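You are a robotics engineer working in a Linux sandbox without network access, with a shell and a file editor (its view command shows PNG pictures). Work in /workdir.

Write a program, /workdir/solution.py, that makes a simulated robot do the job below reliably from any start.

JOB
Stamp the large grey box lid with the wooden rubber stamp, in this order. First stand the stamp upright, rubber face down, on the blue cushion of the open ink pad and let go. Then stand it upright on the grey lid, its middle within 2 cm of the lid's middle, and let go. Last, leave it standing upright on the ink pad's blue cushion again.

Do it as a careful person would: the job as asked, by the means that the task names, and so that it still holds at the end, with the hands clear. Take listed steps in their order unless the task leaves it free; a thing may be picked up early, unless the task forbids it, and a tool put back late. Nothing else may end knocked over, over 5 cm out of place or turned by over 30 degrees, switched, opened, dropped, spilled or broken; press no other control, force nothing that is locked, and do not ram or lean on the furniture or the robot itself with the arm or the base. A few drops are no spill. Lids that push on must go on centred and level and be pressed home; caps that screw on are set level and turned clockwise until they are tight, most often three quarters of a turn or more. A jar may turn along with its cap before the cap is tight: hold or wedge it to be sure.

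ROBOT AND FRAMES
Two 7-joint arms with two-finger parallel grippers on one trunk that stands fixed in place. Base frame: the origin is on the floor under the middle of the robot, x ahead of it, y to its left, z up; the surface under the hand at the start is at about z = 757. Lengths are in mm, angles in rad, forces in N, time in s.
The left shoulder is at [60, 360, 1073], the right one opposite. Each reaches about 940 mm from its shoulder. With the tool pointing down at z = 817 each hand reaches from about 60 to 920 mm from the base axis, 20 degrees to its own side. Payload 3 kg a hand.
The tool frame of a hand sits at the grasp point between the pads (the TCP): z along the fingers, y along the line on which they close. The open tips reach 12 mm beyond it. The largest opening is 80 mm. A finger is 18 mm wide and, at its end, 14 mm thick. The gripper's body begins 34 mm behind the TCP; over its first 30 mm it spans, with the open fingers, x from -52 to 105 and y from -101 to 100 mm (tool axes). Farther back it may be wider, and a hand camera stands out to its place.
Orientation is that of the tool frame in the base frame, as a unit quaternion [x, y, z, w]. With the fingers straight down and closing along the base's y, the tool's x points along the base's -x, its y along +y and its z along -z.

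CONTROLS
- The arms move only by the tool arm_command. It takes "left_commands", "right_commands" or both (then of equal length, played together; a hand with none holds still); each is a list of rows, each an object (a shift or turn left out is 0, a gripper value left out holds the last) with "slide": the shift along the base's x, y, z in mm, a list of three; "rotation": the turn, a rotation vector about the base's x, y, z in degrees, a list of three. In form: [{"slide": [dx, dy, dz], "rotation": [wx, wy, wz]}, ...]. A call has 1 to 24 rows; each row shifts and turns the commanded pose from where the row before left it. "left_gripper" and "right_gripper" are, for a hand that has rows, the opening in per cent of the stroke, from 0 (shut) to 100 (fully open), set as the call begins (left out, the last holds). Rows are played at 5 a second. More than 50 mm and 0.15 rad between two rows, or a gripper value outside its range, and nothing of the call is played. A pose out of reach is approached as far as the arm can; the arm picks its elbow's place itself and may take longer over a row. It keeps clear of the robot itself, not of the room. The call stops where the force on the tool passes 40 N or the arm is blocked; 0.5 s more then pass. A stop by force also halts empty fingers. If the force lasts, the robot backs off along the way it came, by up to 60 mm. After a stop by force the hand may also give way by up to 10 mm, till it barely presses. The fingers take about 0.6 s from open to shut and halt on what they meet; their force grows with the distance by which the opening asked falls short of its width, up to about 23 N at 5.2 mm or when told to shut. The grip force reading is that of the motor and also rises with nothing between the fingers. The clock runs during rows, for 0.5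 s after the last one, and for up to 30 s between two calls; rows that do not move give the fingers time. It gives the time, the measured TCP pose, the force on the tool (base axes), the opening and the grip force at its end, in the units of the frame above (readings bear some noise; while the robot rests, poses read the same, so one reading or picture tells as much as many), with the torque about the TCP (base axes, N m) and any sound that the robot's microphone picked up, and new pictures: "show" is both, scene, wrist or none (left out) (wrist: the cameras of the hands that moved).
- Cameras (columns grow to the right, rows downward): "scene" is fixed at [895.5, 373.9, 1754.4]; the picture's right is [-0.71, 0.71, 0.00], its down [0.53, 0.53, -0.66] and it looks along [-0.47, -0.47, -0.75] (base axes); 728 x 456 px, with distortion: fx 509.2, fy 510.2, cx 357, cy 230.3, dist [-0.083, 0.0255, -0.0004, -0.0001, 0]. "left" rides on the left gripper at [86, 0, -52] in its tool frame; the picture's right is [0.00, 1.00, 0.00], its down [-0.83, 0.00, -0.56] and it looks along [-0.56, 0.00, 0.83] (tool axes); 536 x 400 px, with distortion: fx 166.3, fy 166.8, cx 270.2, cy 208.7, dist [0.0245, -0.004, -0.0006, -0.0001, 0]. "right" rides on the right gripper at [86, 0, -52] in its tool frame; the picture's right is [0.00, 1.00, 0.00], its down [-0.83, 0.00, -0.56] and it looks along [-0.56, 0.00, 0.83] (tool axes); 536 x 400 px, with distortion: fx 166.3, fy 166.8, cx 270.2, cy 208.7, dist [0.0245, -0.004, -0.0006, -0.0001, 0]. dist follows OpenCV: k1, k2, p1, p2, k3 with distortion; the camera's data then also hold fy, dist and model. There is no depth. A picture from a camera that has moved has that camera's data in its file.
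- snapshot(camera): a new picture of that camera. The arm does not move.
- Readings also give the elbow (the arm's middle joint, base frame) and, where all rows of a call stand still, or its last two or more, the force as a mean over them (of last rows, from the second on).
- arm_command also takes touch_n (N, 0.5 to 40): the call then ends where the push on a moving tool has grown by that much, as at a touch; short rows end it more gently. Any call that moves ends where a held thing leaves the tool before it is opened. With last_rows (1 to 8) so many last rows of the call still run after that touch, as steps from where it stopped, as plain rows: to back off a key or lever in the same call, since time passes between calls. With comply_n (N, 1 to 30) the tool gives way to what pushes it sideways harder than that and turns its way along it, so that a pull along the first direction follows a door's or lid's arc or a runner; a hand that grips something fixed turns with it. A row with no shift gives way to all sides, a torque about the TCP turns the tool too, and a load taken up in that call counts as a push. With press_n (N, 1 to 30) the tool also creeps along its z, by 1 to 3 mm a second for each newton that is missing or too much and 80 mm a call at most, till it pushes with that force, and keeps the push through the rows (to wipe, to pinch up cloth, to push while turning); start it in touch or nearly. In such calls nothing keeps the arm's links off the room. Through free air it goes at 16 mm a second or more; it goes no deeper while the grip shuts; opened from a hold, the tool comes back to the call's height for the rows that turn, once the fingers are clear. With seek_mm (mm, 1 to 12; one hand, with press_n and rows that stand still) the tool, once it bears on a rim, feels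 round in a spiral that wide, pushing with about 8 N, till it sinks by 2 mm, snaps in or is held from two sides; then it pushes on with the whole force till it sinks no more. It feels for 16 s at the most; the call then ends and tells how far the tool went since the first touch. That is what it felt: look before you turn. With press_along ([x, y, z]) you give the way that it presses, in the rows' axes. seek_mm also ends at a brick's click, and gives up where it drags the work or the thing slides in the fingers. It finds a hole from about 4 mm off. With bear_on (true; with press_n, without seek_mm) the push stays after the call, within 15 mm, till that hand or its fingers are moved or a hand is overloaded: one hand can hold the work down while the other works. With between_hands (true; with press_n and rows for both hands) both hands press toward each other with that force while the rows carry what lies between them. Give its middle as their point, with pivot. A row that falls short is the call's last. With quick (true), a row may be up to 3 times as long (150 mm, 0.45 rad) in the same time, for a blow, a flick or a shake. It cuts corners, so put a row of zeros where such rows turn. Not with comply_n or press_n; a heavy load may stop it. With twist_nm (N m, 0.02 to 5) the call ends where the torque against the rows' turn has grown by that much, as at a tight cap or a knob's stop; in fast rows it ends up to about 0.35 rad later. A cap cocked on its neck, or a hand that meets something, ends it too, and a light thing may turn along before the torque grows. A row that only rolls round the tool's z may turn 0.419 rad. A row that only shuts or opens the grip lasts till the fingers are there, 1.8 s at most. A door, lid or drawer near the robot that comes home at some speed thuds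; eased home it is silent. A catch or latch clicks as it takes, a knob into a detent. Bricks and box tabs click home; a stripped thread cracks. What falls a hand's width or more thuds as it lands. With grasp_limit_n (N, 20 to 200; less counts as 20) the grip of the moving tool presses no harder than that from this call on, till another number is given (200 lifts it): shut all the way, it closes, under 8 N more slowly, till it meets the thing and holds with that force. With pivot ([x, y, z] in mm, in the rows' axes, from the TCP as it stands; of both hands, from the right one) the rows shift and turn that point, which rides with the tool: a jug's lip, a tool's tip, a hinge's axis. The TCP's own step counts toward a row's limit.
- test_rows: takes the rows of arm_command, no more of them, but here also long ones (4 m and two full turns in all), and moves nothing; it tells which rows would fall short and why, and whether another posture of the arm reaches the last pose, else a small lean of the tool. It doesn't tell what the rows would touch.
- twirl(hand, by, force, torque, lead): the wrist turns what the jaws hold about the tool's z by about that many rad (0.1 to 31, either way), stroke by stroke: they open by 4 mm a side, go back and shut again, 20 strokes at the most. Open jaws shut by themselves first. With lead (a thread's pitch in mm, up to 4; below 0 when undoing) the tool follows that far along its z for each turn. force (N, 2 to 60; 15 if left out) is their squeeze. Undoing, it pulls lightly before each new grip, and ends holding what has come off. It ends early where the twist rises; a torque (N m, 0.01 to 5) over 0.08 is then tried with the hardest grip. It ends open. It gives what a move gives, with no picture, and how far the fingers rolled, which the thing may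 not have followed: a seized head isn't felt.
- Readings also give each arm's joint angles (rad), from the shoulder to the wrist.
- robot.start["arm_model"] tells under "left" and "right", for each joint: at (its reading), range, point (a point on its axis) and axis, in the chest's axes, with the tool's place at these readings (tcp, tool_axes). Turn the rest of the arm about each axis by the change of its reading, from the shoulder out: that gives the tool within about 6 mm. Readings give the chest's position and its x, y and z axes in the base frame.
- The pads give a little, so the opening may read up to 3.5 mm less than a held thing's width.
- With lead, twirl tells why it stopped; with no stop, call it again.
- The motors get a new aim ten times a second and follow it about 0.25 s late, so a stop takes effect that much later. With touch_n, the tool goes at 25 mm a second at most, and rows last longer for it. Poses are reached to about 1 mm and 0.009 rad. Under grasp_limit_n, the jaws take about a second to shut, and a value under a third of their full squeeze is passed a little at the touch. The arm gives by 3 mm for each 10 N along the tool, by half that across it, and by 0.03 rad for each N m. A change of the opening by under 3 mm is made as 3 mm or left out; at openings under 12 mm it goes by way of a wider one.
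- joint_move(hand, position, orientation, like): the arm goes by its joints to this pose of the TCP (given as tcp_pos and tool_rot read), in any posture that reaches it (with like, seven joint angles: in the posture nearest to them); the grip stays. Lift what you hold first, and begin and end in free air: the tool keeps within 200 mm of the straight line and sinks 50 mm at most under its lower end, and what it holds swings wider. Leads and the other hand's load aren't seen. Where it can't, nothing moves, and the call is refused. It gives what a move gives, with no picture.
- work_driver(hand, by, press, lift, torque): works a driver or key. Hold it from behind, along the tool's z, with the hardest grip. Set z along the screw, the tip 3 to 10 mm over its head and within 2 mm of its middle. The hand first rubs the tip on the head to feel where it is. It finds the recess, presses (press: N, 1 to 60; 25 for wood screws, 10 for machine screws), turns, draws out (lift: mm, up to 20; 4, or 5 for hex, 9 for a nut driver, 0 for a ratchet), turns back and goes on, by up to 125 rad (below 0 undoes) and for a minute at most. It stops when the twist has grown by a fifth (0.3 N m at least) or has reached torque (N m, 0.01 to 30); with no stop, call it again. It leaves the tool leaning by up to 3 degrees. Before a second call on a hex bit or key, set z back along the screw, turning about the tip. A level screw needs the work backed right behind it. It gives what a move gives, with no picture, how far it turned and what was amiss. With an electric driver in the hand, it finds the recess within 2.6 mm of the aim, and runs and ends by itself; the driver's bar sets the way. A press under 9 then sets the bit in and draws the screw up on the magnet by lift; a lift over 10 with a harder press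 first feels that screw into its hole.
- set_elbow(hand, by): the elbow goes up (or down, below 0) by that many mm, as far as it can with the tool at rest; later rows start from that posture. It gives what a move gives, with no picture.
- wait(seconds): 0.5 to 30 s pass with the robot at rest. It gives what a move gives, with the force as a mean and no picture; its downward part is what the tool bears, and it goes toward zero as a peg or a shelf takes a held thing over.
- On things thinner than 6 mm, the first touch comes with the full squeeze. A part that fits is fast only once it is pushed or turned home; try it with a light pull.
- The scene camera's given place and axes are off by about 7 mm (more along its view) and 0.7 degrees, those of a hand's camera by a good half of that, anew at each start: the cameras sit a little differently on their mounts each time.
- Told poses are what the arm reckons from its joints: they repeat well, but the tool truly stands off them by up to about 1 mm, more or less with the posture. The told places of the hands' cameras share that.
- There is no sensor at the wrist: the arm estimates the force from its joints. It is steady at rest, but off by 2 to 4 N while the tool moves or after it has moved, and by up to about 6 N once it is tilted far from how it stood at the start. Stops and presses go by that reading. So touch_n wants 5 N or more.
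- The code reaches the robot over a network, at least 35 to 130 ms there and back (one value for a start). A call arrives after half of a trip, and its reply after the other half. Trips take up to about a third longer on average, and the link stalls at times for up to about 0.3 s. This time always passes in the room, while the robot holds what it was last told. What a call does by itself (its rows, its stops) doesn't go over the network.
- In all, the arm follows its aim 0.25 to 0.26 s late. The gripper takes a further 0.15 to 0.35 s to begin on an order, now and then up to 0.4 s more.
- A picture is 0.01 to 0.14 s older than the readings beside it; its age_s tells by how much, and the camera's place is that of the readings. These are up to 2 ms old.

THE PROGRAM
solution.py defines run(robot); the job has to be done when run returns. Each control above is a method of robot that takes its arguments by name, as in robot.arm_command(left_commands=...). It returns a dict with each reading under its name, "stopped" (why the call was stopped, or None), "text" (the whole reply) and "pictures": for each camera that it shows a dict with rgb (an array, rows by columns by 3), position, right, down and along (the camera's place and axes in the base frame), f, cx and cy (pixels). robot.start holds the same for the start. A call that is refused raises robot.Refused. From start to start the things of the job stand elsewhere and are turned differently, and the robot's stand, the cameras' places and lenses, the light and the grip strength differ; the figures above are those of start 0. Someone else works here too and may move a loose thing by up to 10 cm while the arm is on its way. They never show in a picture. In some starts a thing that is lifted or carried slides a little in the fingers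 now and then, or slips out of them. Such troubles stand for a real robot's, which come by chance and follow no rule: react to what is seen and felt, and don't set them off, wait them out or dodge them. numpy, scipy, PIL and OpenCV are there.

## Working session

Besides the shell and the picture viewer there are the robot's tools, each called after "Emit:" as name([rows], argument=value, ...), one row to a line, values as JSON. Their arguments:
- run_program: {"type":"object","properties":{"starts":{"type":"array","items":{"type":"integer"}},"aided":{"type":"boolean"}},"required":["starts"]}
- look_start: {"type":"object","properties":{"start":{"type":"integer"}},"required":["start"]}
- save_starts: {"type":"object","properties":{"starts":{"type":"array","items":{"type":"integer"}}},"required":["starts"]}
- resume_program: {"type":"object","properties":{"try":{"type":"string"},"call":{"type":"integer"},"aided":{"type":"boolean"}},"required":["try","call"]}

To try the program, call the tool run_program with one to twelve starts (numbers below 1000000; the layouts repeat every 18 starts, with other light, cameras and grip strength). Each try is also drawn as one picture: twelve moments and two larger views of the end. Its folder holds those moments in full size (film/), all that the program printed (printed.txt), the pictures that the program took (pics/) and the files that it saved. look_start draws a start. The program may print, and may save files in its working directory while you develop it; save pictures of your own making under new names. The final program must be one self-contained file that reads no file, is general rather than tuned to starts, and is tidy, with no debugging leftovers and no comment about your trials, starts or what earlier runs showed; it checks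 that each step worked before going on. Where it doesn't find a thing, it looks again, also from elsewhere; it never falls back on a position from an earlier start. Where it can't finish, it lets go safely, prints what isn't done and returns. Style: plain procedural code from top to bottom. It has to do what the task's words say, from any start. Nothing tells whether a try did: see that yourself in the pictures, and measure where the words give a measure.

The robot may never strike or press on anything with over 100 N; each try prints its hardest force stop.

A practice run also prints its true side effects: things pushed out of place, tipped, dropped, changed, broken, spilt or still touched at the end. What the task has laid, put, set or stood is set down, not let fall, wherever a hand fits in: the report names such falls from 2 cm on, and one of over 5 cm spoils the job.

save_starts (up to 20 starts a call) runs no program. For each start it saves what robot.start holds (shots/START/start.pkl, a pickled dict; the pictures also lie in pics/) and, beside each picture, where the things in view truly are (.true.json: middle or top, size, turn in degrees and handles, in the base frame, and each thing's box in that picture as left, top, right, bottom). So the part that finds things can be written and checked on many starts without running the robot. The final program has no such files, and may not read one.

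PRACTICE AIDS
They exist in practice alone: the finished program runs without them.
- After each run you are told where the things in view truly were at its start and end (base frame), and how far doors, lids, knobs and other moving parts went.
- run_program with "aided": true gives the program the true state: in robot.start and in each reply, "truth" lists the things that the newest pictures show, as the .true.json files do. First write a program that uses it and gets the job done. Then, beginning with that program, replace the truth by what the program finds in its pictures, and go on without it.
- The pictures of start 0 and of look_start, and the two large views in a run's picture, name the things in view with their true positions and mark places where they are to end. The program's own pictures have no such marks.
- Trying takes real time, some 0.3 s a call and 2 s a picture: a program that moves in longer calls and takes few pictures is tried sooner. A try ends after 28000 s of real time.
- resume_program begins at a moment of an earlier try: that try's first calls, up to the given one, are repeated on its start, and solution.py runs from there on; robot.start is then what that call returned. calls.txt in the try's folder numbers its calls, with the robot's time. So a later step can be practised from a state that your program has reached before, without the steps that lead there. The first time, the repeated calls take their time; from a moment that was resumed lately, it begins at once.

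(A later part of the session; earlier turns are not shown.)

View /workdir/pics/m0.png

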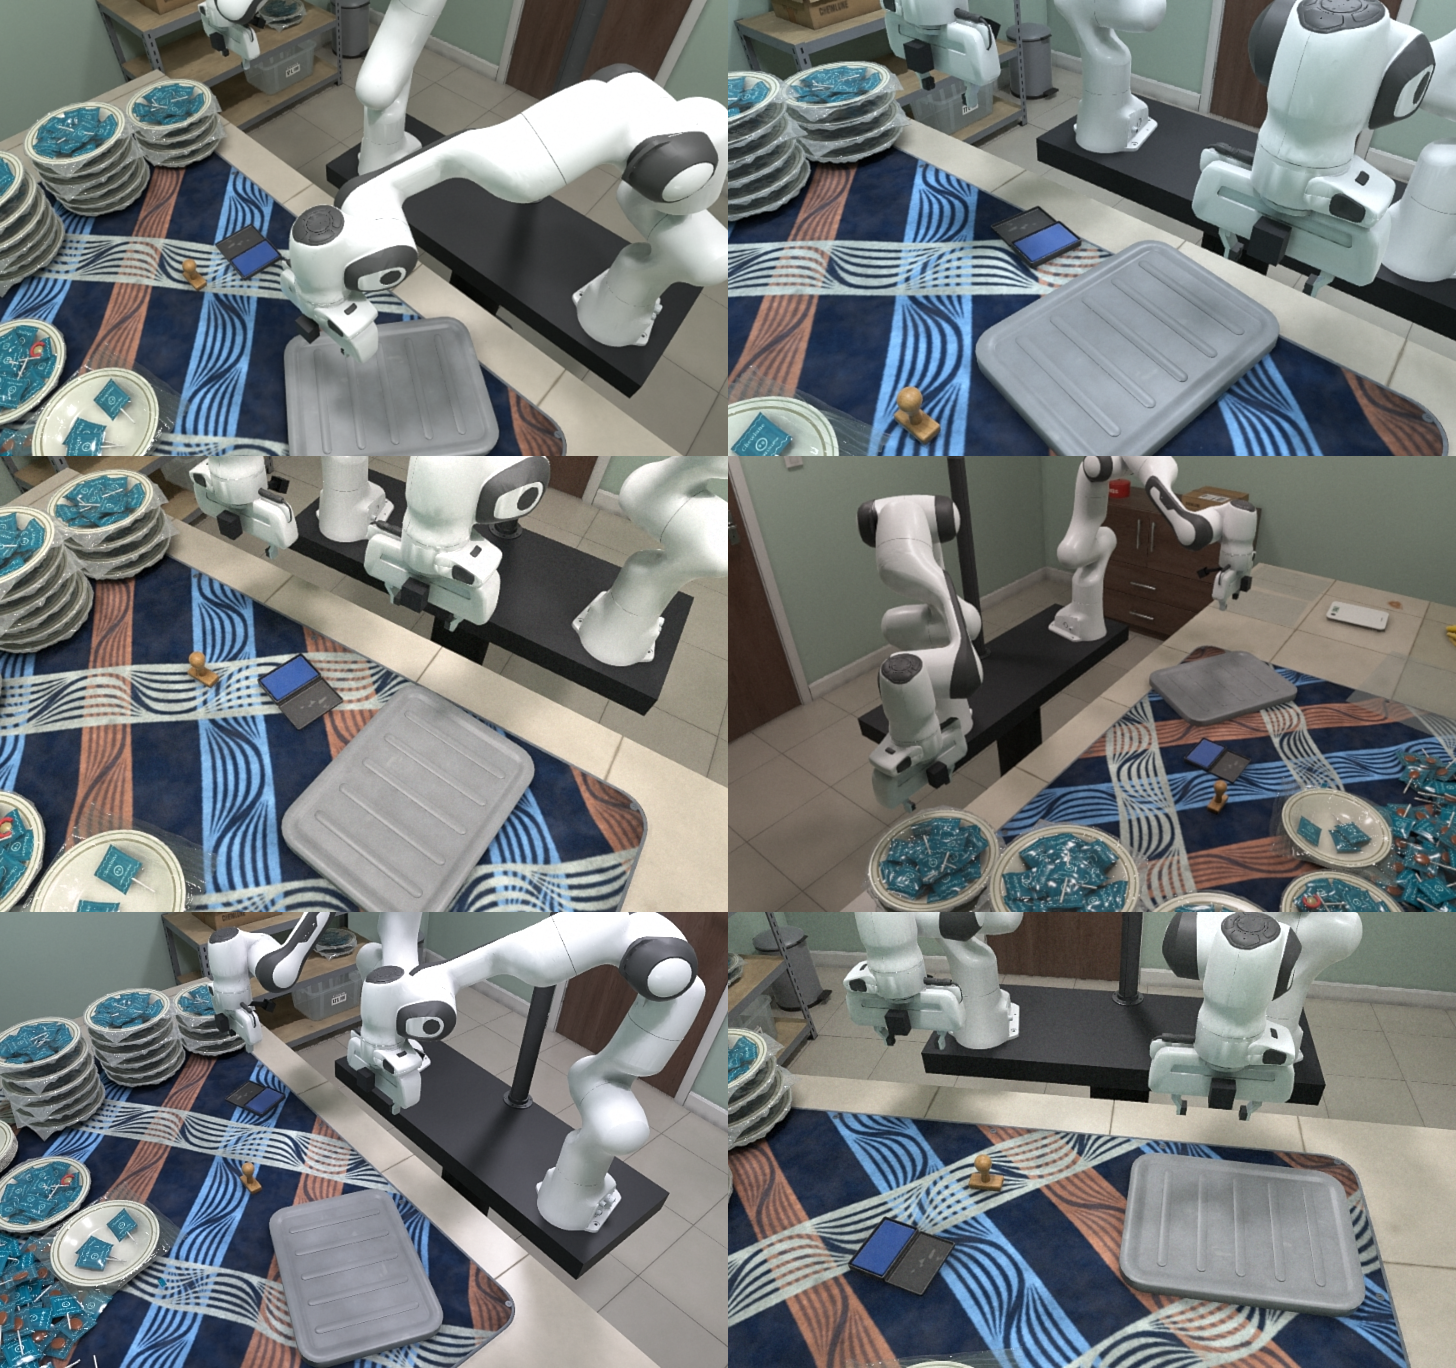

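View /workdir/pics/m1.png

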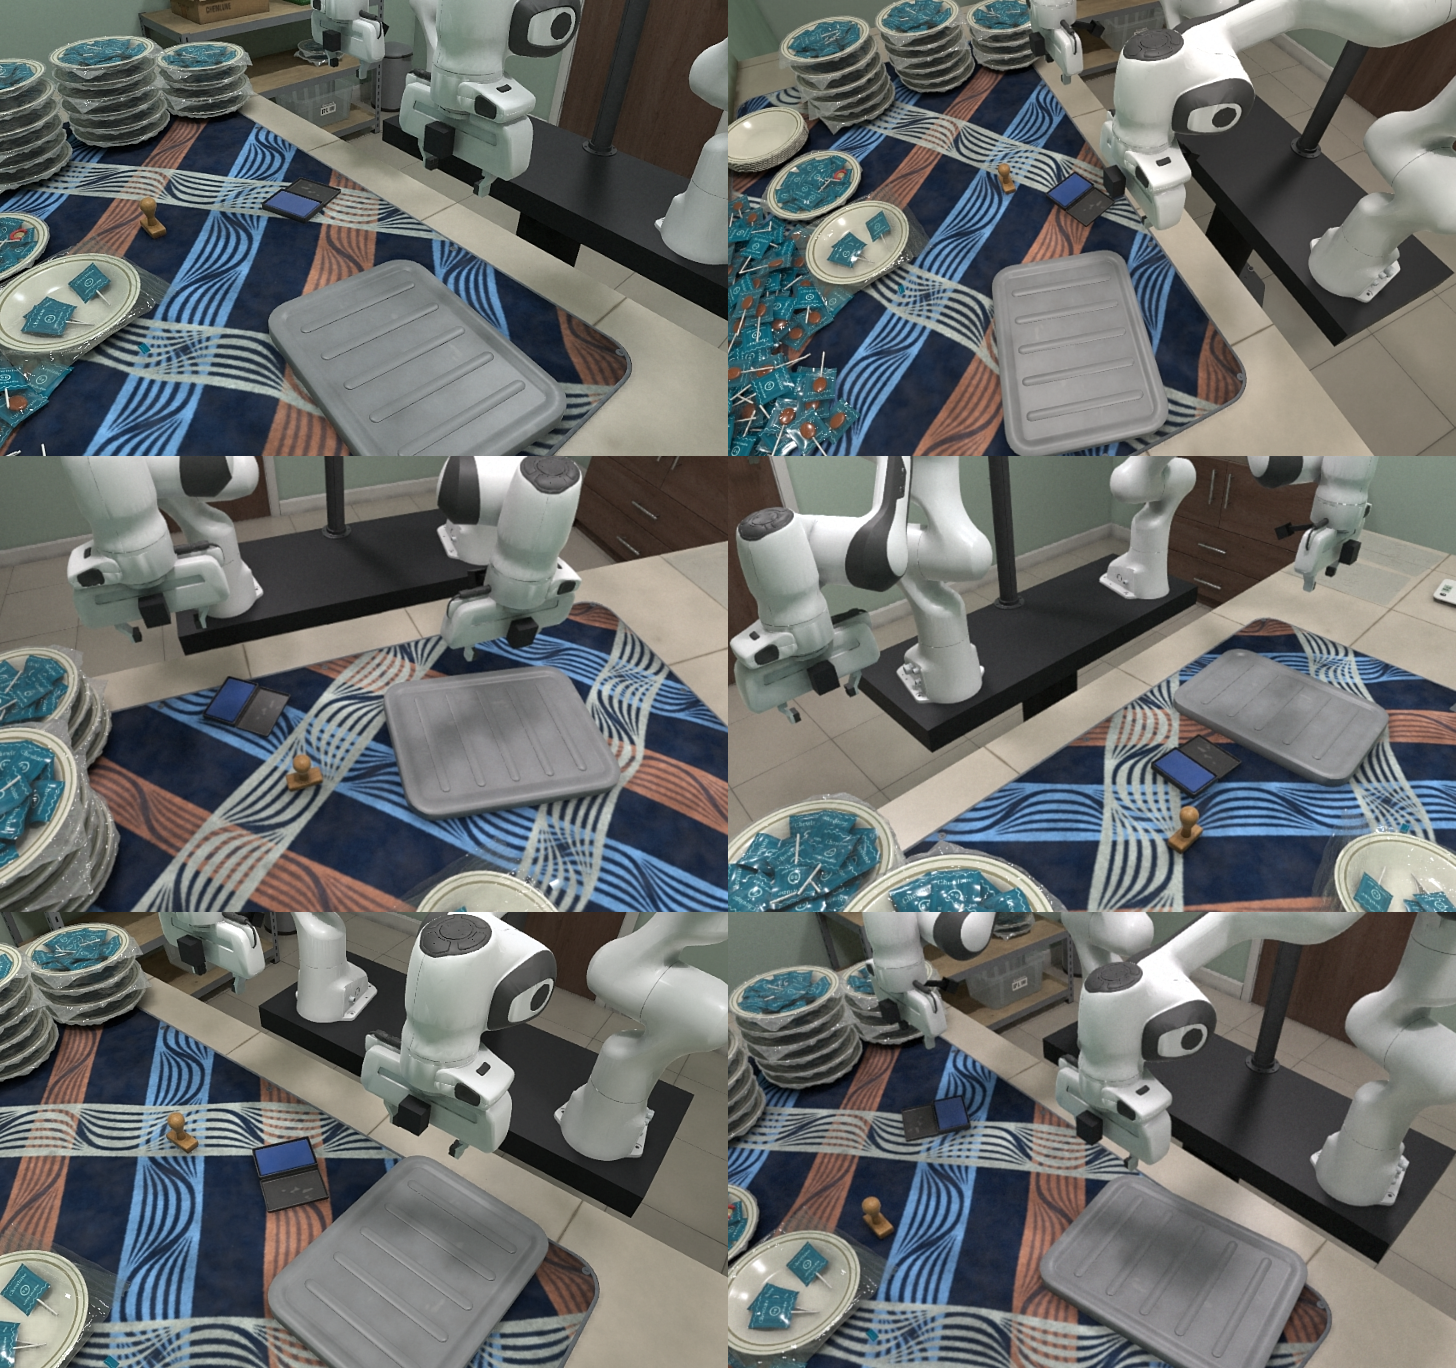

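View /workdir/pics/m2.png

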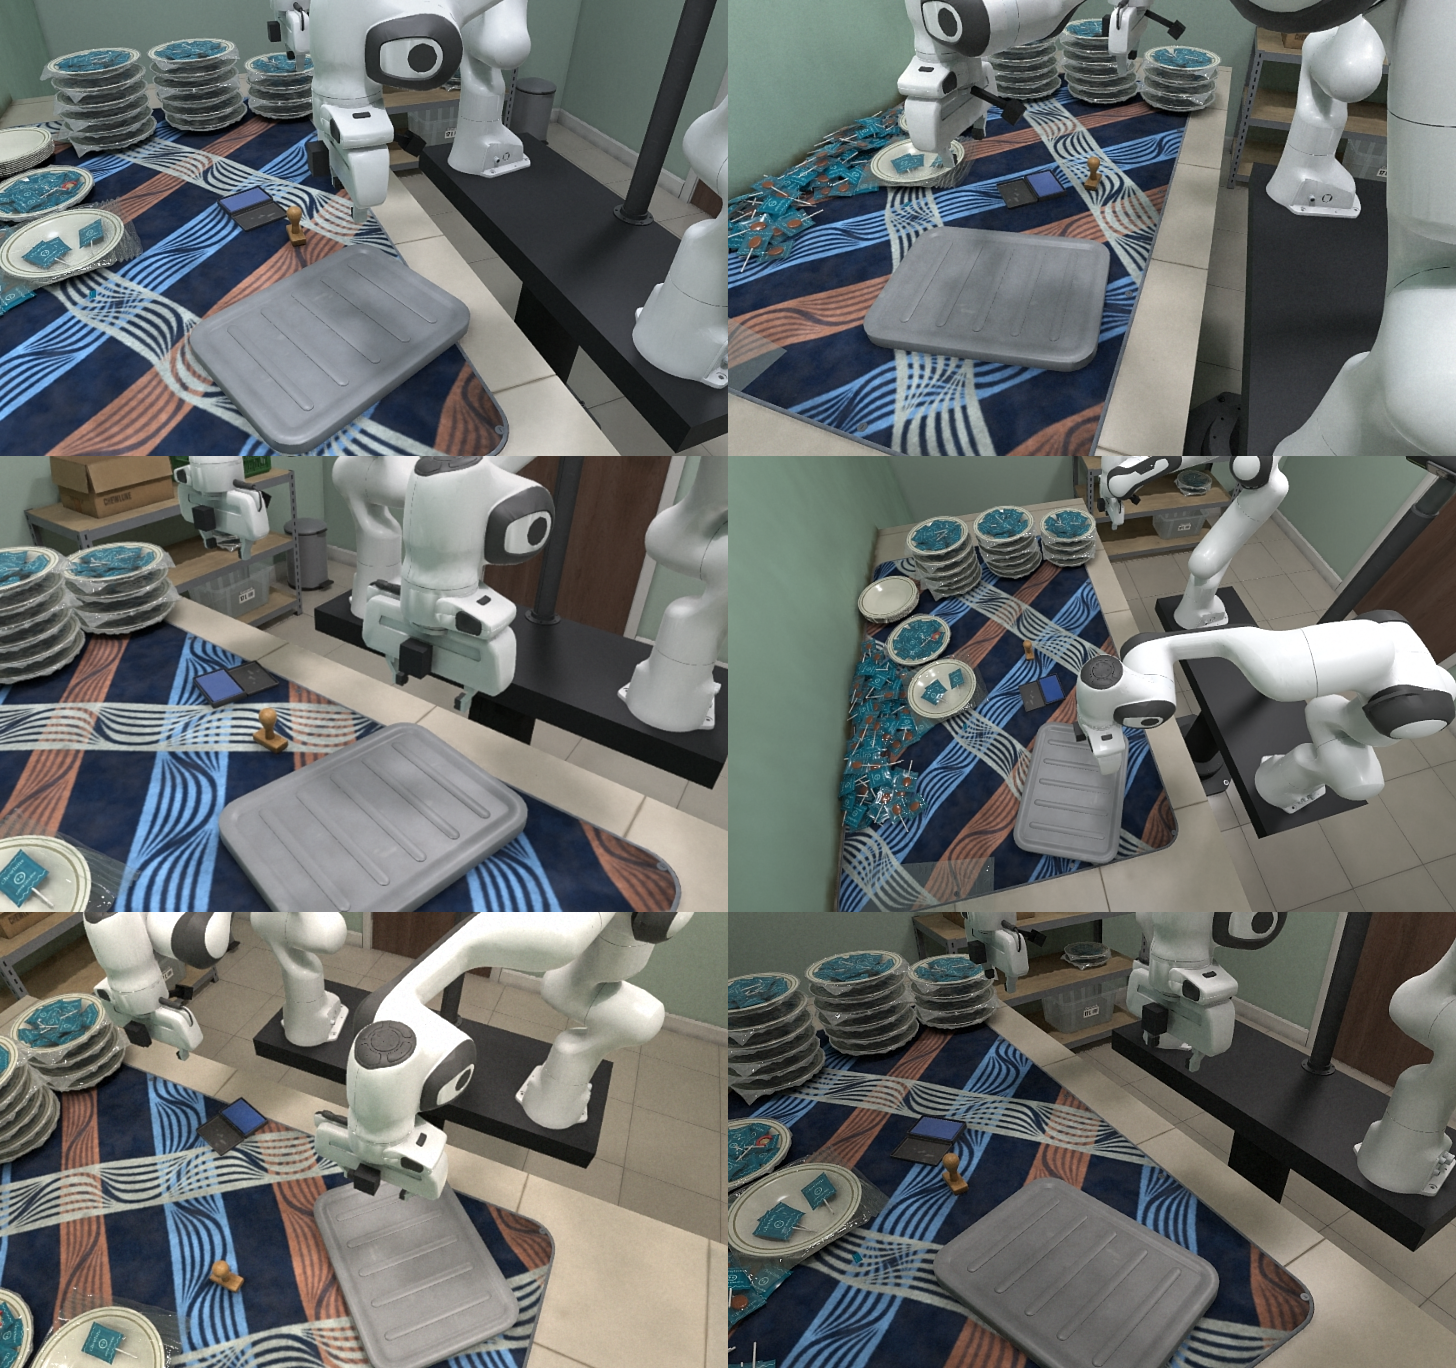

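```bash
cd /workdir; cat > tab2.py <<'E'
import pickle,json,sys,cv2,numpy as np
ims=[]
for i in range(18):
    s=pickle.load(open(f'shots/{i}/start.pkl','rb'))
    th={}
    for c in ('scene','left','right'):
        for t in json.load(open(f'shots/{i}/pics/000_{c}.true.json'))['things']:
            if t['name'] in('rubber stamp','box lid') or 'top' in t: th[t['name']]=np.array(t.get('centre',t.get('top')))
    print(i,{k:(int(np.hypot(v[0]-60,v[1]-360)),int(np.hypot(v[0]-60,v[1]+360))) for k,v in sorted(th.items())}, s['pictures']['right']['position']-s['right_tcp_pos'],s['pictures']['right']['along'],s['pictures']['right']['cx'],s['pictures']['right']['dist'])
    ims.append(s['pictures']['right']['rgb'])
a=[ims[i] for i in (1,2,5,6,7,8,12,16,17)]
cv2.imwrite(f'pics/w0.png',np.vstack([np.hstack(a[j:j+3]) for j in (0,3,6)])[...,::-1])
E
python3 tab2.py
```

```text
0 {'box lid': (555, 690), 'ink pad': (845, 475), 'rubber stamp': (974, 616)} [-86.7   0.7  52.1] [ 0.5618 -0.0048 -0.8273] 270.2 [ 0.0245 -0.004  -0.0006 -0.0001  0.    ]
1 {'box lid': (593, 665), 'ink pad': (689, 453), 'rubber stamp': (917, 853)} [-86.6   0.6  52.2] [ 5.628e-01  3.000e-04 -8.266e-01] 270.2 [ 0.0245 -0.004  -0.0006 -0.0001  0.    ]
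2 {'box lid': (609, 787), 'ink pad': (719, 534), 'rubber stamp': (892, 588)} [-86.5   0.6  52.2] [ 5.619e-01  8.000e-04 -8.273e-01] 270.2 [ 0.0245 -0.004  -0.0006 -0.0001  0.    ]
3 {'box lid': (598, 852), 'ink pad': (818, 743), 'rubber stamp': (989, 802)} [-86.6   0.1  52.4] [ 0.5612  0.0009 -0.8277] 270.2 [ 0.0245 -0.004  -0.0006 -0.0001  0.    ]
4 {'box lid': (566, 779), 'ink pad': (873, 408), 'rubber stamp': (784, 630)} [-87.2  -0.2  52.7] [ 0.5598  0.0012 -0.8286] 270.2 [ 0.0245 -0.004  -0.0006 -0.0001  0.    ]
5 {'box lid': (581, 836), 'ink pad': (992, 693), 'rubber stamp': (777, 543)} [-86.9   0.   52.3] [ 0.5633  0.0011 -0.8263] 270.2 [ 0.0245 -0.004  -0.0006 -0.0001  0.    ]
6 {'box lid': (712, 904), 'ink pad': (841, 592), 'rubber stamp': (1108, 844)} [-85.7   0.1  52.3] [ 0.5613 -0.0022 -0.8276] 270.2 [ 0.0245 -0.004  -0.0006 -0.0001  0.    ]
7 {'box lid': (651, 894), 'ink pad': (678, 539), 'rubber stamp': (843, 639)} [-85.9   0.3  52.4] [ 5.628e-01 -3.000e-04 -8.266e-01] 270.2 [ 0.0245 -0.004  -0.0006 -0.0001  0.    ]
8 {'box lid': (671, 746), 'ink pad': (839, 365), 'rubber stamp': (881, 589)} [-86.8   0.5  52.3] [ 5.633e-01  7.000e-04 -8.262e-01] 270.2 [ 0.0245 -0.004  -0.0006 -0.0001  0.    ]
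9 {'box lid': (678, 748), 'ink pad': (828, 592), 'rubber stamp': (983, 674)} [-86.4   0.6  52. ] [ 0.5624 -0.0014 -0.8268] 270.2 [ 0.0245 -0.004  -0.0006 -0.0001  0.    ]
10 {'box lid': (513, 781), 'ink pad': (628, 534), 'rubber stamp': (824, 549)} [-86.9  -0.3  52.5] [ 5.619e-01 -2.000e-04 -8.272e-01] 270.2 [ 0.0245 -0.004  -0.0006 -0.0001  0.    ]
11 {'box lid': (467, 758), 'ink pad': (877, 483), 'rubber stamp': (951, 781)} [-86.2  -0.7  51.2] [ 0.5638  0.0011 -0.8259] 270.2 [ 0.0245 -0.004  -0.0006 -0.0001  0.    ]
12 {'box lid': (577, 753), 'ink pad': (907, 626), 'rubber stamp': (728, 589)} [-86.6   0.6  52.2] [ 0.5629 -0.0012 -0.8265] 270.2 [ 0.0245 -0.004  -0.0006 -0.0001  0.    ]
13 {'box lid': (589, 778), 'ink pad': (803, 629), 'rubber stamp': (762, 509)} [-85.8  -0.2  52.7] [ 5.616e-01  2.000e-04 -8.274e-01] 270.2 [ 0.0245 -0.004  -0.0006 -0.0001  0.    ]
14 {'box lid': (665, 760), 'ink pad': (895, 525), 'rubber stamp': (778, 611)} [-86.7  -0.3  52.3] [ 5.630e-01 -1.000e-04 -8.264e-01] 270.2 [ 0.0245 -0.004  -0.0006 -0.0001  0.    ]
15 {'box lid': (640, 851), 'ink pad': (801, 667), 'rubber stamp': (956, 682)} [-85.8   0.3  52.2] [ 5.625e-01 -3.000e-04 -8.269e-01] 270.2 [ 0.0245 -0.004  -0.0006 -0.0001  0.    ]
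16 {'box lid': (581, 773), 'ink pad': (788, 388), 'rubber stamp': (892, 787)} [-86.2   0.4  52.2] [ 0.5628 -0.001  -0.8266] 270.2 [ 0.0245 -0.004  -0.0006 -0.0001  0.    ]
17 {'box lid': (717, 915), 'ink pad': (972, 742), 'rubber stamp': (896, 819)} [-86.8   0.5  52.3] [ 5.629e-01 -5.000e-04 -8.266e-01] 270.2 [ 0.0245 -0.004  -0.0006 -0.0001  0.    ]
```

View /workdir/pics/w0.png

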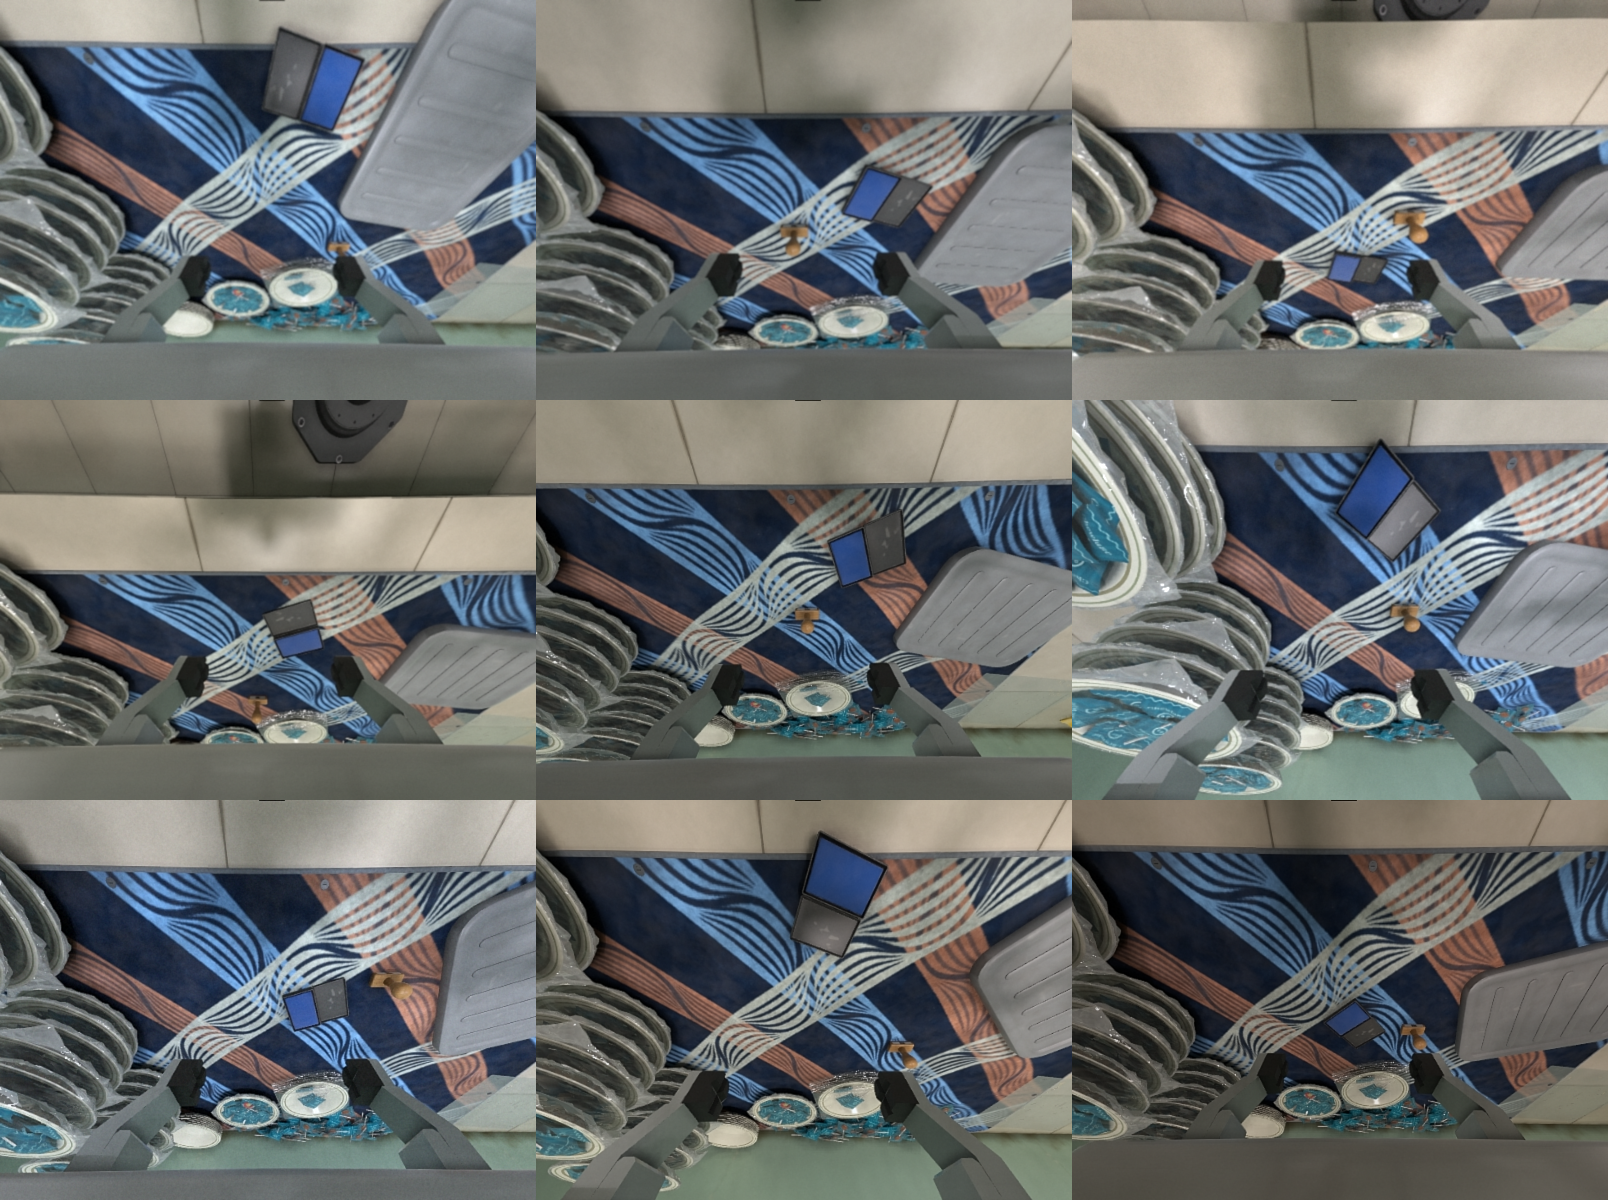

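```bash
cd /workdir; cat > solution.py <<'E'
import numpy as np, pickle
from scipy.spatial.transform import Rotation as Rot
S={}
LOG=[]
DOWN=Rot.from_quat([0,1,0,0])
def ori(az,tilt,roll):
    return Rot.from_euler('z',az,degrees=True)*Rot.from_euler('y',-tilt,degrees=True)*Rot.from_euler('z',roll,degrees=True)*DOWN
def rows_to(h,p,R,step=45,astep=0.14):
    p0=np.array(S['r'][h+'_tcp_pos']);R0=Rot.from_quat(S['r'][h+'_tool_rot'])
    d=np.array(p)-p0;w=(R*R0.inv()).as_rotvec()
    n=max(1,int(np.ceil(max(np.linalg.norm(d)/step,np.linalg.norm(w)/astep))))
    return [{'slide':list(d/n),'rotation':list(np.degrees(w)/n)}]*n
def show(h,tag):
    r=S['r'];print(tag,round(r['clock'],1),r[h+'_tcp_pos'],r[h+'_tool_rot'],'F',r[h+'_wrist_force'],'w',r[h+'_grip_width'],r[h+'_gripper_force'],'q',r[h+'_joint angles'],r['stopped'])
def go(robot,h,p,R,step=45,**k):
    rows=rows_to(h,p,R,step)
    for i in range(0,len(rows),24):
        S['r']=robot.arm_command(**{h+'_commands':rows[i:i+24]},**k)
    show(h,'go %s'%np.round(p))
def grip(robot,h,v):
    S['r']=robot.arm_command(**{h+'_commands':[{}],h+'_gripper':v});show(h,'grip')
def snap(robot,c,tag):
    r=robot.snapshot(camera=c);LOG.append((tag,r,S['r']))
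    print('snap',tag,[ (t['centre'],t['yaw'],t['tilt']) for t in r.get('truth',[]) if t['name']=='rubber stamp'])
    return r
def run(robot):
    S['r']=robot.start
    tr=robot.start['truth'];print(type(tr))
    if isinstance(tr,dict): tr=tr['things']
    st=[t for t in tr if t['name']=='rubber stamp'][0];pad=[t for t in tr if 'top' in t][0];lid=[t for t in tr if t['name']=='box lid'][0]
    k=np.array(st['handles'][0]);L=np.array(lid['centre']);P=np.array(pad['top'])
    go(robot,'left',[L[0]-40,L[1],1050],ori(0,0,0));r=snap(robot,'left','lidL');print(r['text'],r.keys())
    go(robot,'left',[400,600,1050],ori(30,0,0));print(S['r']['text'])
    h='right'
    for az in (-40,0,40):
        go(robot,h,[620,-250,980],ori(az,0,0));snap(robot,h,'cal')
    az=np.degrees(np.arctan2(k[1]+360,k[0]-60))
    R=ori(az,20,0);z=R.apply([0,0,1])
    for d in (150,80,40):
        go(robot,h,k-d*z,R);snap(robot,h,'app%d'%d)
    go(robot,h,k,R,15);snap(robot,h,'at')
    grip(robot,h,0);print(S['r']['text']);snap(robot,h,'held')
    go(robot,h,k+[0,0,50],R,15);snap(robot,h,'lifted');snap(robot,'scene','lifted')
    S['r']=robot.wait(seconds=1);show(h,'wait')
    for tilt in (30,35,40,45,50):
      for short in (0,10,20):
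        a=np.arctan2(L[1]+360,L[0]-60)
        t=robot.test_rows(right_commands=rows_to(h,[L[0]-short*np.cos(a),L[1]-short*np.sin(a),843],ori(np.degrees(a),tilt,0)))
        print(tilt,short,t if short==0 and tilt==30 else t['text'])
    go(robot,h,k+[0,0,10],R,15)
    go(robot,h,k+[0,0,-10],R,2,touch_n=6);print(S['r']['text']);snap(robot,h,'down')
    grip(robot,h,100);snap(robot,h,'released')
    go(robot,h,k-80*z,R);snap(robot,h,'back')
    for a2 in (-50,50,90):
        R=ori(az+a2,0,0)
        go(robot,h,k+[-50,-15,50],R);snap(robot,h,'side')
    pickle.dump(LOG,open('log.pkl','wb'))
E
```

```text
(no output)
```

Emit:
run_program(starts=[17], aided=true)

```text
start 17: the program ran to its end; ended at 37 s after 51 calls; force stops 0; side effects: none; picture: runs/002_start17/film.png
truly, at the start (base frame, mm): rubber stamp middle [834.0, -92.0, 799.0], turned -90.0 degrees; ink pad top [797.0, -274.0, 774.0], turned -50.0 degrees; box lid middle [765.0, 224.0, 772.0], turned -73.0 degrees; ink pad middle [825.0, -251.0, 768.0], turned -50.0 degrees
truly, at the end (base frame, mm): rubber stamp middle [835.0, -93.0, 799.0], turned -90.0 degrees; ink pad top [797.0, -274.0, 774.0], turned -50.0 degrees; box lid middle [765.0, 224.0, 772.0], turned -73.0 degrees; ink pad middle [825.0, -251.0, 768.0], turned -50.0 degrees; wrapper scrap middle [1050.0, -16.0, 760.0], its own corners [[1043.0, -6.0, 760.0], [1045.0, -28.0, 760.0], [1056.0, -27.0, 760.0], [1055.0, -5.0, 760.0]], 100% lying open; lollipop middle [1063.0, -186.0, 776.0], turned 97.0 degrees; part-filled clear bag middle [1090.0, -177.0, 782.0]; plate middle [1113.0, -171.0, 777.0], turned -90.0 degrees; lollipop middle [1131.0, -165.0, 769.0], turned 122.0 degrees; lollipop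 middle [1135.0, -143.0, 774.0], turned 141.0 degrees; lollipop middle [1209.0, -35.0, 764.0], turned 33.0 degrees
2.0] [-0.162, 0.971, 0.027, 0.172] F [-0.3, 0.1, 0.8] w 29.9 39.7 q [0.284, 1.023, 0.068, 1.213, -0.103, 0.557, 0.058] None
go [834. -92. 811.] 26.9 [834.6, -92.3, 821.1] [-0.162, 0.971, 0.027, 0.172] F [-0.1, -0.2, 1.7] w 29.9 39.8 q [0.286, 1.044, 0.066, 1.203, -0.103, 0.546, 0.058] stopped in row 9 (right hand): the force on the tool changed by as much as was asked; the commanded pose now lies on the row's line, as far along as the tool got
clock: 26.9
left_tcp_pos: [401.1, 600.5, 1049.1]
left_tool_rot: [-0.258, 0.966, -0.001, 0.0]
left_wrist_force: [-0.2, 0.8, -0.5]
left_moment: [0.03, -0.11, -0.01]
left_grip_width: 80.1
left_gripper_force: 0.0
left_joint angles: [-0.251, -0.393, -0.349, 2.517, -0.154, 1.0, 0.03]
left_elbow: [5.1, 375.1, 1394.9]
right_tcp_pos: [834.6, -92.3, 821.1]
right_tool_rot: [-0.162, 0.971, 0.027, 0.172]
right_wrist_force: [-0.1, -0.2, 1.7]
right_moment: [-0.03, 0.0, 0.02]
right_grip_width: 29.9
right_gripper_force: 39.8
right_joint angles: [0.286, 1.044, 0.066, 1.203, -0.103, 0.546, 0.058]
right_elbow: [360.0, -266.0, 1161.3]
right joints allow a turn about the tool's z of: [2.443, -4.014]
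chest position: [-0.0, -0.1, 1073.1]
chest axes: [[1.0, 0.0, 0.0], [0.0, 1.0, 0.0], [0.0, 0.0, 1.0]]
stopped in row 9 (right hand): the force on the tool changed by as much as was asked; the commanded pose now lies on the row's line, as far along as the tool got
snap down [([835.0, -92.0, 799.0], -90.0, 0)]
grip 28.4 [834.6, -92.3, 821.0] [-0.162, 0.971, 0.027, 0.172] F [-0.3, -0.1, 1.8] w 80.1 0.0 q [0.284, 1.044, 0.068, 1.203, -0.103, 0.546, 0.056] None
snap released [([835.0, -93.0, 799.0], -90.0, 0)]
go [ 808. -101.  896.] 29.5 [807.3, -101.4, 895.4] [-0.166, 0.971, 0.028, 0.17] F [0.6, -0.4, 0.8] w 80.1 0.1 q [0.269, 0.805, 0.08, 1.435, -0.098, 0.557, 0.051] None
snap back [([835.0, -93.0, 799.0], -90.0, 0)]
go [ 784. -107.  871.] 31.6 [784.4, -106.3, 871.3] [0.271, 0.963, 0.0, 0.002] F [0.1, 0.9, 0.2] w 80.1 0.0 q [0.391, 0.941, -0.084, 1.141, 0.073, 1.061, 0.853] None
snap side [([835.0, -93.0, 799.0], -90.0, 0)]
go [ 784. -107.  871.] 34.9 [784.8, -107.8, 871.6] [-0.571, 0.821, -0.002, -0.001] F [0.0, 0.2, -0.6] w 80.1 0.0 q [0.202, 0.951, 0.209, 1.134, -0.199, 1.075, -0.794] None
snap side [([835.0, -93.0, 799.0], -90.0, 0)]
go [ 784. -107.  871.] 36.6 [783.2, -106.7, 871.3] [0.814, -0.581, 0.0, 0.002] F [0.3, -0.2, -0.3] w 80.1 0.1 q [0.138, 0.965, 0.319, 1.136, -0.3, 1.087, -1.435] None
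snap side [([835.0, -93.0, 799.0], -90.0, 0)]
```

```bash
cd /workdir; ls runs runs/002_start17 runs/002_start17/pics; cat runs/002_start17/printed.txt | cut -c1-900; cat runs/002_start17/calls.txt | cut -c1-150 | head -30
```

```text
runs:
002_start17

runs/002_start17:
calls.txt
film
film.png
log.pkl
pics
printed.txt
solution.py

runs/002_start17/pics:
000_left.json
000_left.png
000_right.json
000_right.png
000_scene.json
000_scene.png
002_left.json
002_left.png
006_right.json
006_right.png
008_right.json
008_right.png
011_right.json
011_right.png
013_right.json
013_right.png
015_right.json
015_right.png
017_right.json
017_right.png
020_right.json
020_right.png
022_right.json
022_right.png
024_right.json
024_right.png
025_scene.json
025_scene.png
045_right.json
045_right.png
047_right.json
047_right.png
049_right.json
049_right.png
051_right.json
051_right.png
054_right.json
054_right.png
056_right.json
056_right.png
<class 'list'>
go [ 725.  224. 1050.] 2.3 [724.4, 223.2, 1050.8] [0.0, 1.0, 0.0, 0.0] F [-0.3, -0.4, -0.5] w 80.1 0.0 q [0.178, 0.419, 0.031, 1.543, -0.014, 1.18, 0.211] None
snap lidL [([834.0, -92.0, 799.0], -90.0, 0)]
taken dict_keys(['stopped', 'text', 'taken', 'truth', 'pictures'])
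go [ 400  600 1050] 6.2 [400.8, 600.4, 1048.5] [-0.258, 0.966, -0.001, 0.0] F [-0.3, 0.9, -1.4] w 80.1 0.0 q [-0.251, -0.393, -0.349, 2.519, -0.154, 1.0, 0.03] None
clock: 6.2
left_tcp_pos: [400.8, 600.4, 1048.5]
left_tool_rot: [-0.258, 0.966, -0.001, 0.0]
left_wrist_force: [-0.3, 0.9, -1.4]
left_moment: [-0.05, -0.09, 0.05]
left_grip_width: 80.1
left_gripper_force: 0.0
left_joint angles: [-0.251, -0.393, -0.349, 2.519, -0.154, 1.0, 0.03]
left_elbow: [5.1, 375.1, 1394.9]
right_tcp_pos: [608.3, -284.0, 1063.3]
right_tool_rot: [0.0, 1.0, 0.0, 0.0]
right_wrist_force: [-0.1, -0.8, 1.4]
right_moment: [0.05, -0.04, -0.1]
right_grip_width: 80.1
right_gripper_force: 0.1
right_joint angles: [0.096, 0.024, 0.042, 2.059, -0.002, 1.058, 0.14]
right_elbow: [150.0, -347.9, 1387.1]
left joints allow a turn about the tool's z of: [4.363, -2.269]
chest position: [-0.0, -0.1, 1073.1]
chest axes: [[1.0, 0.0001, 0.0], [-0.0001, 1.0, 0.0], [0.0, 0.0, 1.0]]
go [ 620 -250  980] 7.8 [620.1, -250.4, 980.0] [0.344, 0.939, -0.001, -0.002] F [-0.7, -0.9, 0.7] w 80.1 0.2 q [0.155, 0.175, 0.038, 2.091, -0.009, 0.881, 0.904] None
snap cal [([834.0, -92.0, 799.0], -90.0, 0)]
go [ 620 -250  980] 9.7 [619.6, -249.3, 980.4] [-0.003, 1.0, 0.003, 0.002] F [0.1, -0.4, 0.3] w 80.1 0.2 q [0.103, 0.169, 0.094, 2.101, -0.016, 0.867, 0.199] None
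snap cal [([834.0, -92.0, 799.0], -90.0, 0)]
go [ 620 -250  980] 11.4 [620.6, -250.0, 979.1] [-0.341, 0.94, -0.001, -0.001] F [-0.7, 0.5, -0.8] w 80.1 0.1 q [0.051, 0.178, 0.147, 2.093, -0.037, 0.876, -0.478] None
snap cal [([834.0, -92.0, 799.0], -90.0, 0)]
go [ 786. -109.  962.] 13.1 [784.6, -108.7, 962.3] [-0.164, 0.971, 0.029, 0.17] F [-0.4, -0.6, 0.5] w 80.1 0.1 q [0.255, 0.63, 0.094, 1.555, -0.087, 0.611, 0.049] None
snap app150 [([834.0, -92.0, 799.0], -90.0, 0)]
go [ 808. -101.  896.] 14.3 [808.8, -101.5, 896.1] [-0.165, 0.971, 0.03, 0.173] F [0.0, -0.9, 0.7] w 80.1 0.2 q [0.265, 0.808, 0.084, 1.429, -0.098, 0.555, 0.051] None
snap app80 [([834.0, -92.0, 799.0], -90.0, 0)]
go [821. -96. 859.] 15.4 [821.2, -96.7, 858.6] [-0.16, 0.972, 0.028, 0.172] F [-0.7, -0.3, 0.0] w 80.1 0.0 q [0.278, 0.918, 0.073, 1.333, -0.101, 0.543, 0.061] None
snap app40 [([834.0, -92.0, 799.0], -90.0, 0)]
go [834. -92. 821.] 16.8 [833.8, -91.0, 820.5] [-0.165, 0.971, 0.029, 0.171] F [0.2, -1.2, 0.9] w 80.1 0.1 q [0.283, 1.044, 0.073, 1.204, -0.101, 0.548, 0.049] None
snap at [([834.0, -92.0, 799.0], -90.0, 0)]
grip 18.5 [833.8, -91.0, 820.9] [-0.165, 0.971, 0.03, 0.171] F [-0.1, -0.9, 1.3] w 29.9 40.5 q [0.283, 1.044, 0.073, 1.204, -0.101, 0.548, 0.049] None
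clock: 18.5
left_tcp_pos: [401.1, 600.6, 1048.9]
left_tool_rot: [-0.258, 0.966, -0.001, 0.0]
left_wrist_force: [0.0, 1.3, -0.5]
left_mean force: [-0.03, 1.23, -0.46]
left_moment: [0.01, -0.14, 0.01]
left_grip_width: 80.1
left_gripper_force: 0.0
left_joint angles: [-0.251, -0.393, -0.349, 2.517, -0.154, 1.0, 0.03]
left_elbow: [5.1, 375.1, 1394.9]
right_tcp_pos: [833.8, -91.0, 820.9]
right_tool_rot: [-0.165, 0.971, 0.03, 0.171]
right_wrist_force: [-0.1, -0.9, 1.3]
right_mean force: [0.08, -1.07, 1.24]
right_moment: [0.13, 0.04, 0.03]
right_grip_width: 29.9
right_gripper_force: 40.5
right_joint angles: [0.283, 1.044, 0.073, 1.204, -0.101, 0.548, 0.049]
right_elbow: [359.9, -267.1, 1161.1]
right joints allow a turn about the tool's z of: [2.443, -4.014]
chest position: [-0.0, -0.1, 1073.1]
chest axes: [[1.0, 0.0, 0.0], [0.0, 1.0, 0.0], [0.0, 0.0, 1.0]]
snap held [([834.0, -91.0, 799.0], -90.0, 0)]
go [834. -92. 871.] 20.0 [834.4, -91.7, 870.4] [-0.164, 0.971, 0.029, 0.17] F [0.8, 0.2, -1.0] w 29.9 39.9 q [0.278, 0.953, 0.079, 1.236, -0.098, 0.609, 0.045] None
snap lifted [([834.0, -92.0, 849.0], -90.0, 0)]
snap lifted [([834.0, -92.0, 849.0], -90.0, 0)]
wait 21.8 [834.4, -91.6, 870.5] [-0.165, 0.971, 0.029, 0.171] F [0.5, -0.1, -0.6] w 29.9 39.9 q [0.278, 0.953, 0.079, 1.236, -0.098, 0.607, 0.045] None
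30 0 {'stopped': None, 'text': 'right hand would fall short: row 7, 8 (row 7: the arm is stretched; short by 17.0 mm and 0.017 rad; no clear posture reaches the last pose from here)', 'right hand would fall short': 'row 7, 8 (row 7: the arm is stretched; short by 17.0 mm and 0.017 rad; no clear posture reaches the last pose from here)', 'truth': [{'name': 'rubber stamp', 'centre': [835.0, -92.0, 849.0], 'size': [62.0, 32.0, 78.0], 'yaw': -90.0, 'tilt': 0, 'foot_top_z': [810.0, 888.0], 'handles': [[835.0, -92.0, 871.0]]}, {'name': 'ink pad', 'top': [797.0, -274.0, 774.0], 'size': [96.0, 58.0], 'yaw': -50.0}, {'name': 'box lid', 'centre': [765.0, 224.0, 772.0], 'size': [400.0, 300.0, 24.0], 'yaw': -73.0, 'tilt': 0, 'foot_top_z': [760.0, 783.0]}, {'name': 'ink pad', 'centre': [825.0, -251.0, 768.0], 'size': [110.0, 144.0, 16.0], 'yaw': -50.0, 'tilt': 0, 'foot_top_z': [760.0, 776.0]}, {'name
30 10 right hand would fall short: row 8 (row 8: the arm is stretched; short by 31.0 mm and 0.035 rad; no clear posture reaches the last pose from here)
30 20 every row is in reach
35 0 right hand would fall short: row 8 (row 8: the arm is stretched; short by 33.0 mm and 0.052 rad; no clear posture reaches the last pose from here)
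35 10 right hand would fall short: row 8 (row 8: the arm is stretched; short by 8.0 mm and 0.017 rad; no clear posture reaches the last pose from here)
35 20 every row is in reach
40 0 right hand would fall short: row 8 (row 8: the arm is stretched; short by 16.0 mm and 0.017 rad; no clear posture reaches the last pose from here)
40 10 every row is in reach
40 20 every row is in reach
45 0 every row is in reach
45 10 every row is in reach
45 20 every row is in reach
50 0 every row is in reach
50 10 every row is in reach
50 20 every row is in reach
go [834. -92. 831.] 24.6 [834.5, -92.0, 832.0] [-0.162, 0.971, 0.027, 0.172] F [-0.3, 0.1, 0.8] w 29.9 39.7 q [0.284, 1.023, 0.068, 1.213, -0.103, 0.557, 0.058] None
go [834. -92. 811.] 26.9 [834.6, -92.3, 821.1] [-0.162, 0.971, 0.027, 0.172] F [-0.1, -0.2, 1.7] w 29.9 39.8 q [0.286, 1.044, 0.066, 1.203, -0.103, 0.546, 0.058] stopped in row 9 (right hand): the force on the tool changed by as much as was asked; the commanded pose now lies on the row's line, as far along as the tool got
clock: 26.9
left_tcp_pos: [401.1, 600.5, 1049.1]
left_tool_rot: [-0.258, 0.966, -0.001, 0.0]
left_wrist_force: [-0.2, 0.8, -0.5]
left_moment: [0.03, -0.11, -0.01]
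left_grip_width: 80.1
left_gripper_force: 0.0
left_joint angles: [-0.251, -0.393, -0.349, 2.517, -0.154, 1.0, 0.03]
left_elbow: [5.1, 375.1, 1394.9]
right_tcp_pos: [834.6, -92.3, 821.1]
right_tool_rot: [-0.162, 0.971, 0.027, 0.172]
right_wrist_force: [-0.1, -0.2, 1.7]
right_moment: [-0.03, 0.0, 0.02]
right_grip_width: 29.9
right_gripper_force: 39.8
right_joint angles: [0.286, 1.044, 0.066, 1.203, -0.103, 0.546, 0.058]
right_elbow: [360.0, -266.0, 1161.3]
right joints allow a turn about the tool's z of: [2.443, -4.014]
chest position: [-0.0, -0.1, 1073.1]
chest axes: [[1.0, 0.0, 0.0], [0.0, 1.0, 0.0], [0.0, 0.0, 1.0]]
stopped in row 9 (right hand): the force on the tool changed by as much as was asked; the commanded pose now lies on the row's line, as far along as the tool got
snap down [([835.0, -92.0, 799.0], -90.0, 0)]
grip 28.4 [834.6, -92.3, 821.0] [-0.162, 0.971, 0.027, 0.172] F [-0.3, -0.1, 1.8] w 80.1 0.0 q [0.284, 1.044, 0.068, 1.203, -0.103, 0.546, 0.056] None
snap released [([835.0, -93.0, 799.0], -90.0, 0)]
go [ 808. -101.  896.] 29.5 [807.3, -101.4, 895.4] [-0.166, 0.971, 0.028, 0.17] F [0.6, -0.4, 0.8] w 80.1 0.1 q [0.269, 0.805, 0.08, 1.435, -0.098, 0.557, 0.051] None
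snap back [([835.0, -93.0, 799.0], -90.0, 0)]
go [ 784. -107.  871.] 31.6 [784.4, -106.3, 871.3] [0.271, 0.963, 0.0, 0.002] F [0.1, 0.9, 0.2] w 80.1 0.0 q [0.391, 0.941, -0.084, 1.141, 0.073, 1.061, 0.853] None
snap side [([835.0, -93.0, 799.0], -90.0, 0)]
go [ 784. -107.  871.] 34.9 [784.8, -107.8, 871.6] [-0.571, 0.821, -0.002, -0.001] F [0.0, 0.2, -0.6] w 80.1 0.0 q [0.202, 0.951, 0.209, 1.134, -0.199, 1.075, -0.794] None
snap side [([835.0, -93.0, 799.0], -90.0, 0)]
go [ 784. -107.  871.] 36.6 [783.2, -106.7, 871.3] [0.814, -0.581, 0.0, 0.002] F [0.3, -0.2, -0.3] w 80.1 0.1 q [0.138, 0.965, 0.319, 1.136, -0.3, 1.087, -1.435] None
snap side [([835.0, -93.0, 799.0], -90.0, 0)]
1 2.3 s arm_command
2 2.4 s snapshot
3 6.2 s arm_command
4 7.8 s arm_command
5 7.9 s snapshot
6 9.7 s arm_command
7 9.8 s snapshot
8 11.4 s arm_command
9 11.5 s snapshot
10 13.1 s arm_command
11 13.2 s snapshot
12 14.3 s arm_command
13 14.4 s snapshot
14 15.4 s arm_command
15 15.4 s snapshot
16 16.8 s arm_command
17 16.9 s snapshot
18 18.5 s arm_command
19 18.6 s snapshot
20 20.0 s arm_command
21 20.1 s snapshot
22 20.2 s snapshot
23 21.8 s wait
24 21.9 s test_rows
25 22.0 s test_rows
26 22.1 s test_rows
27 22.2 s test_rows
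28 22.3 s test_rows
29 22.4 s test_rows
30 22.6 s test_rows
```

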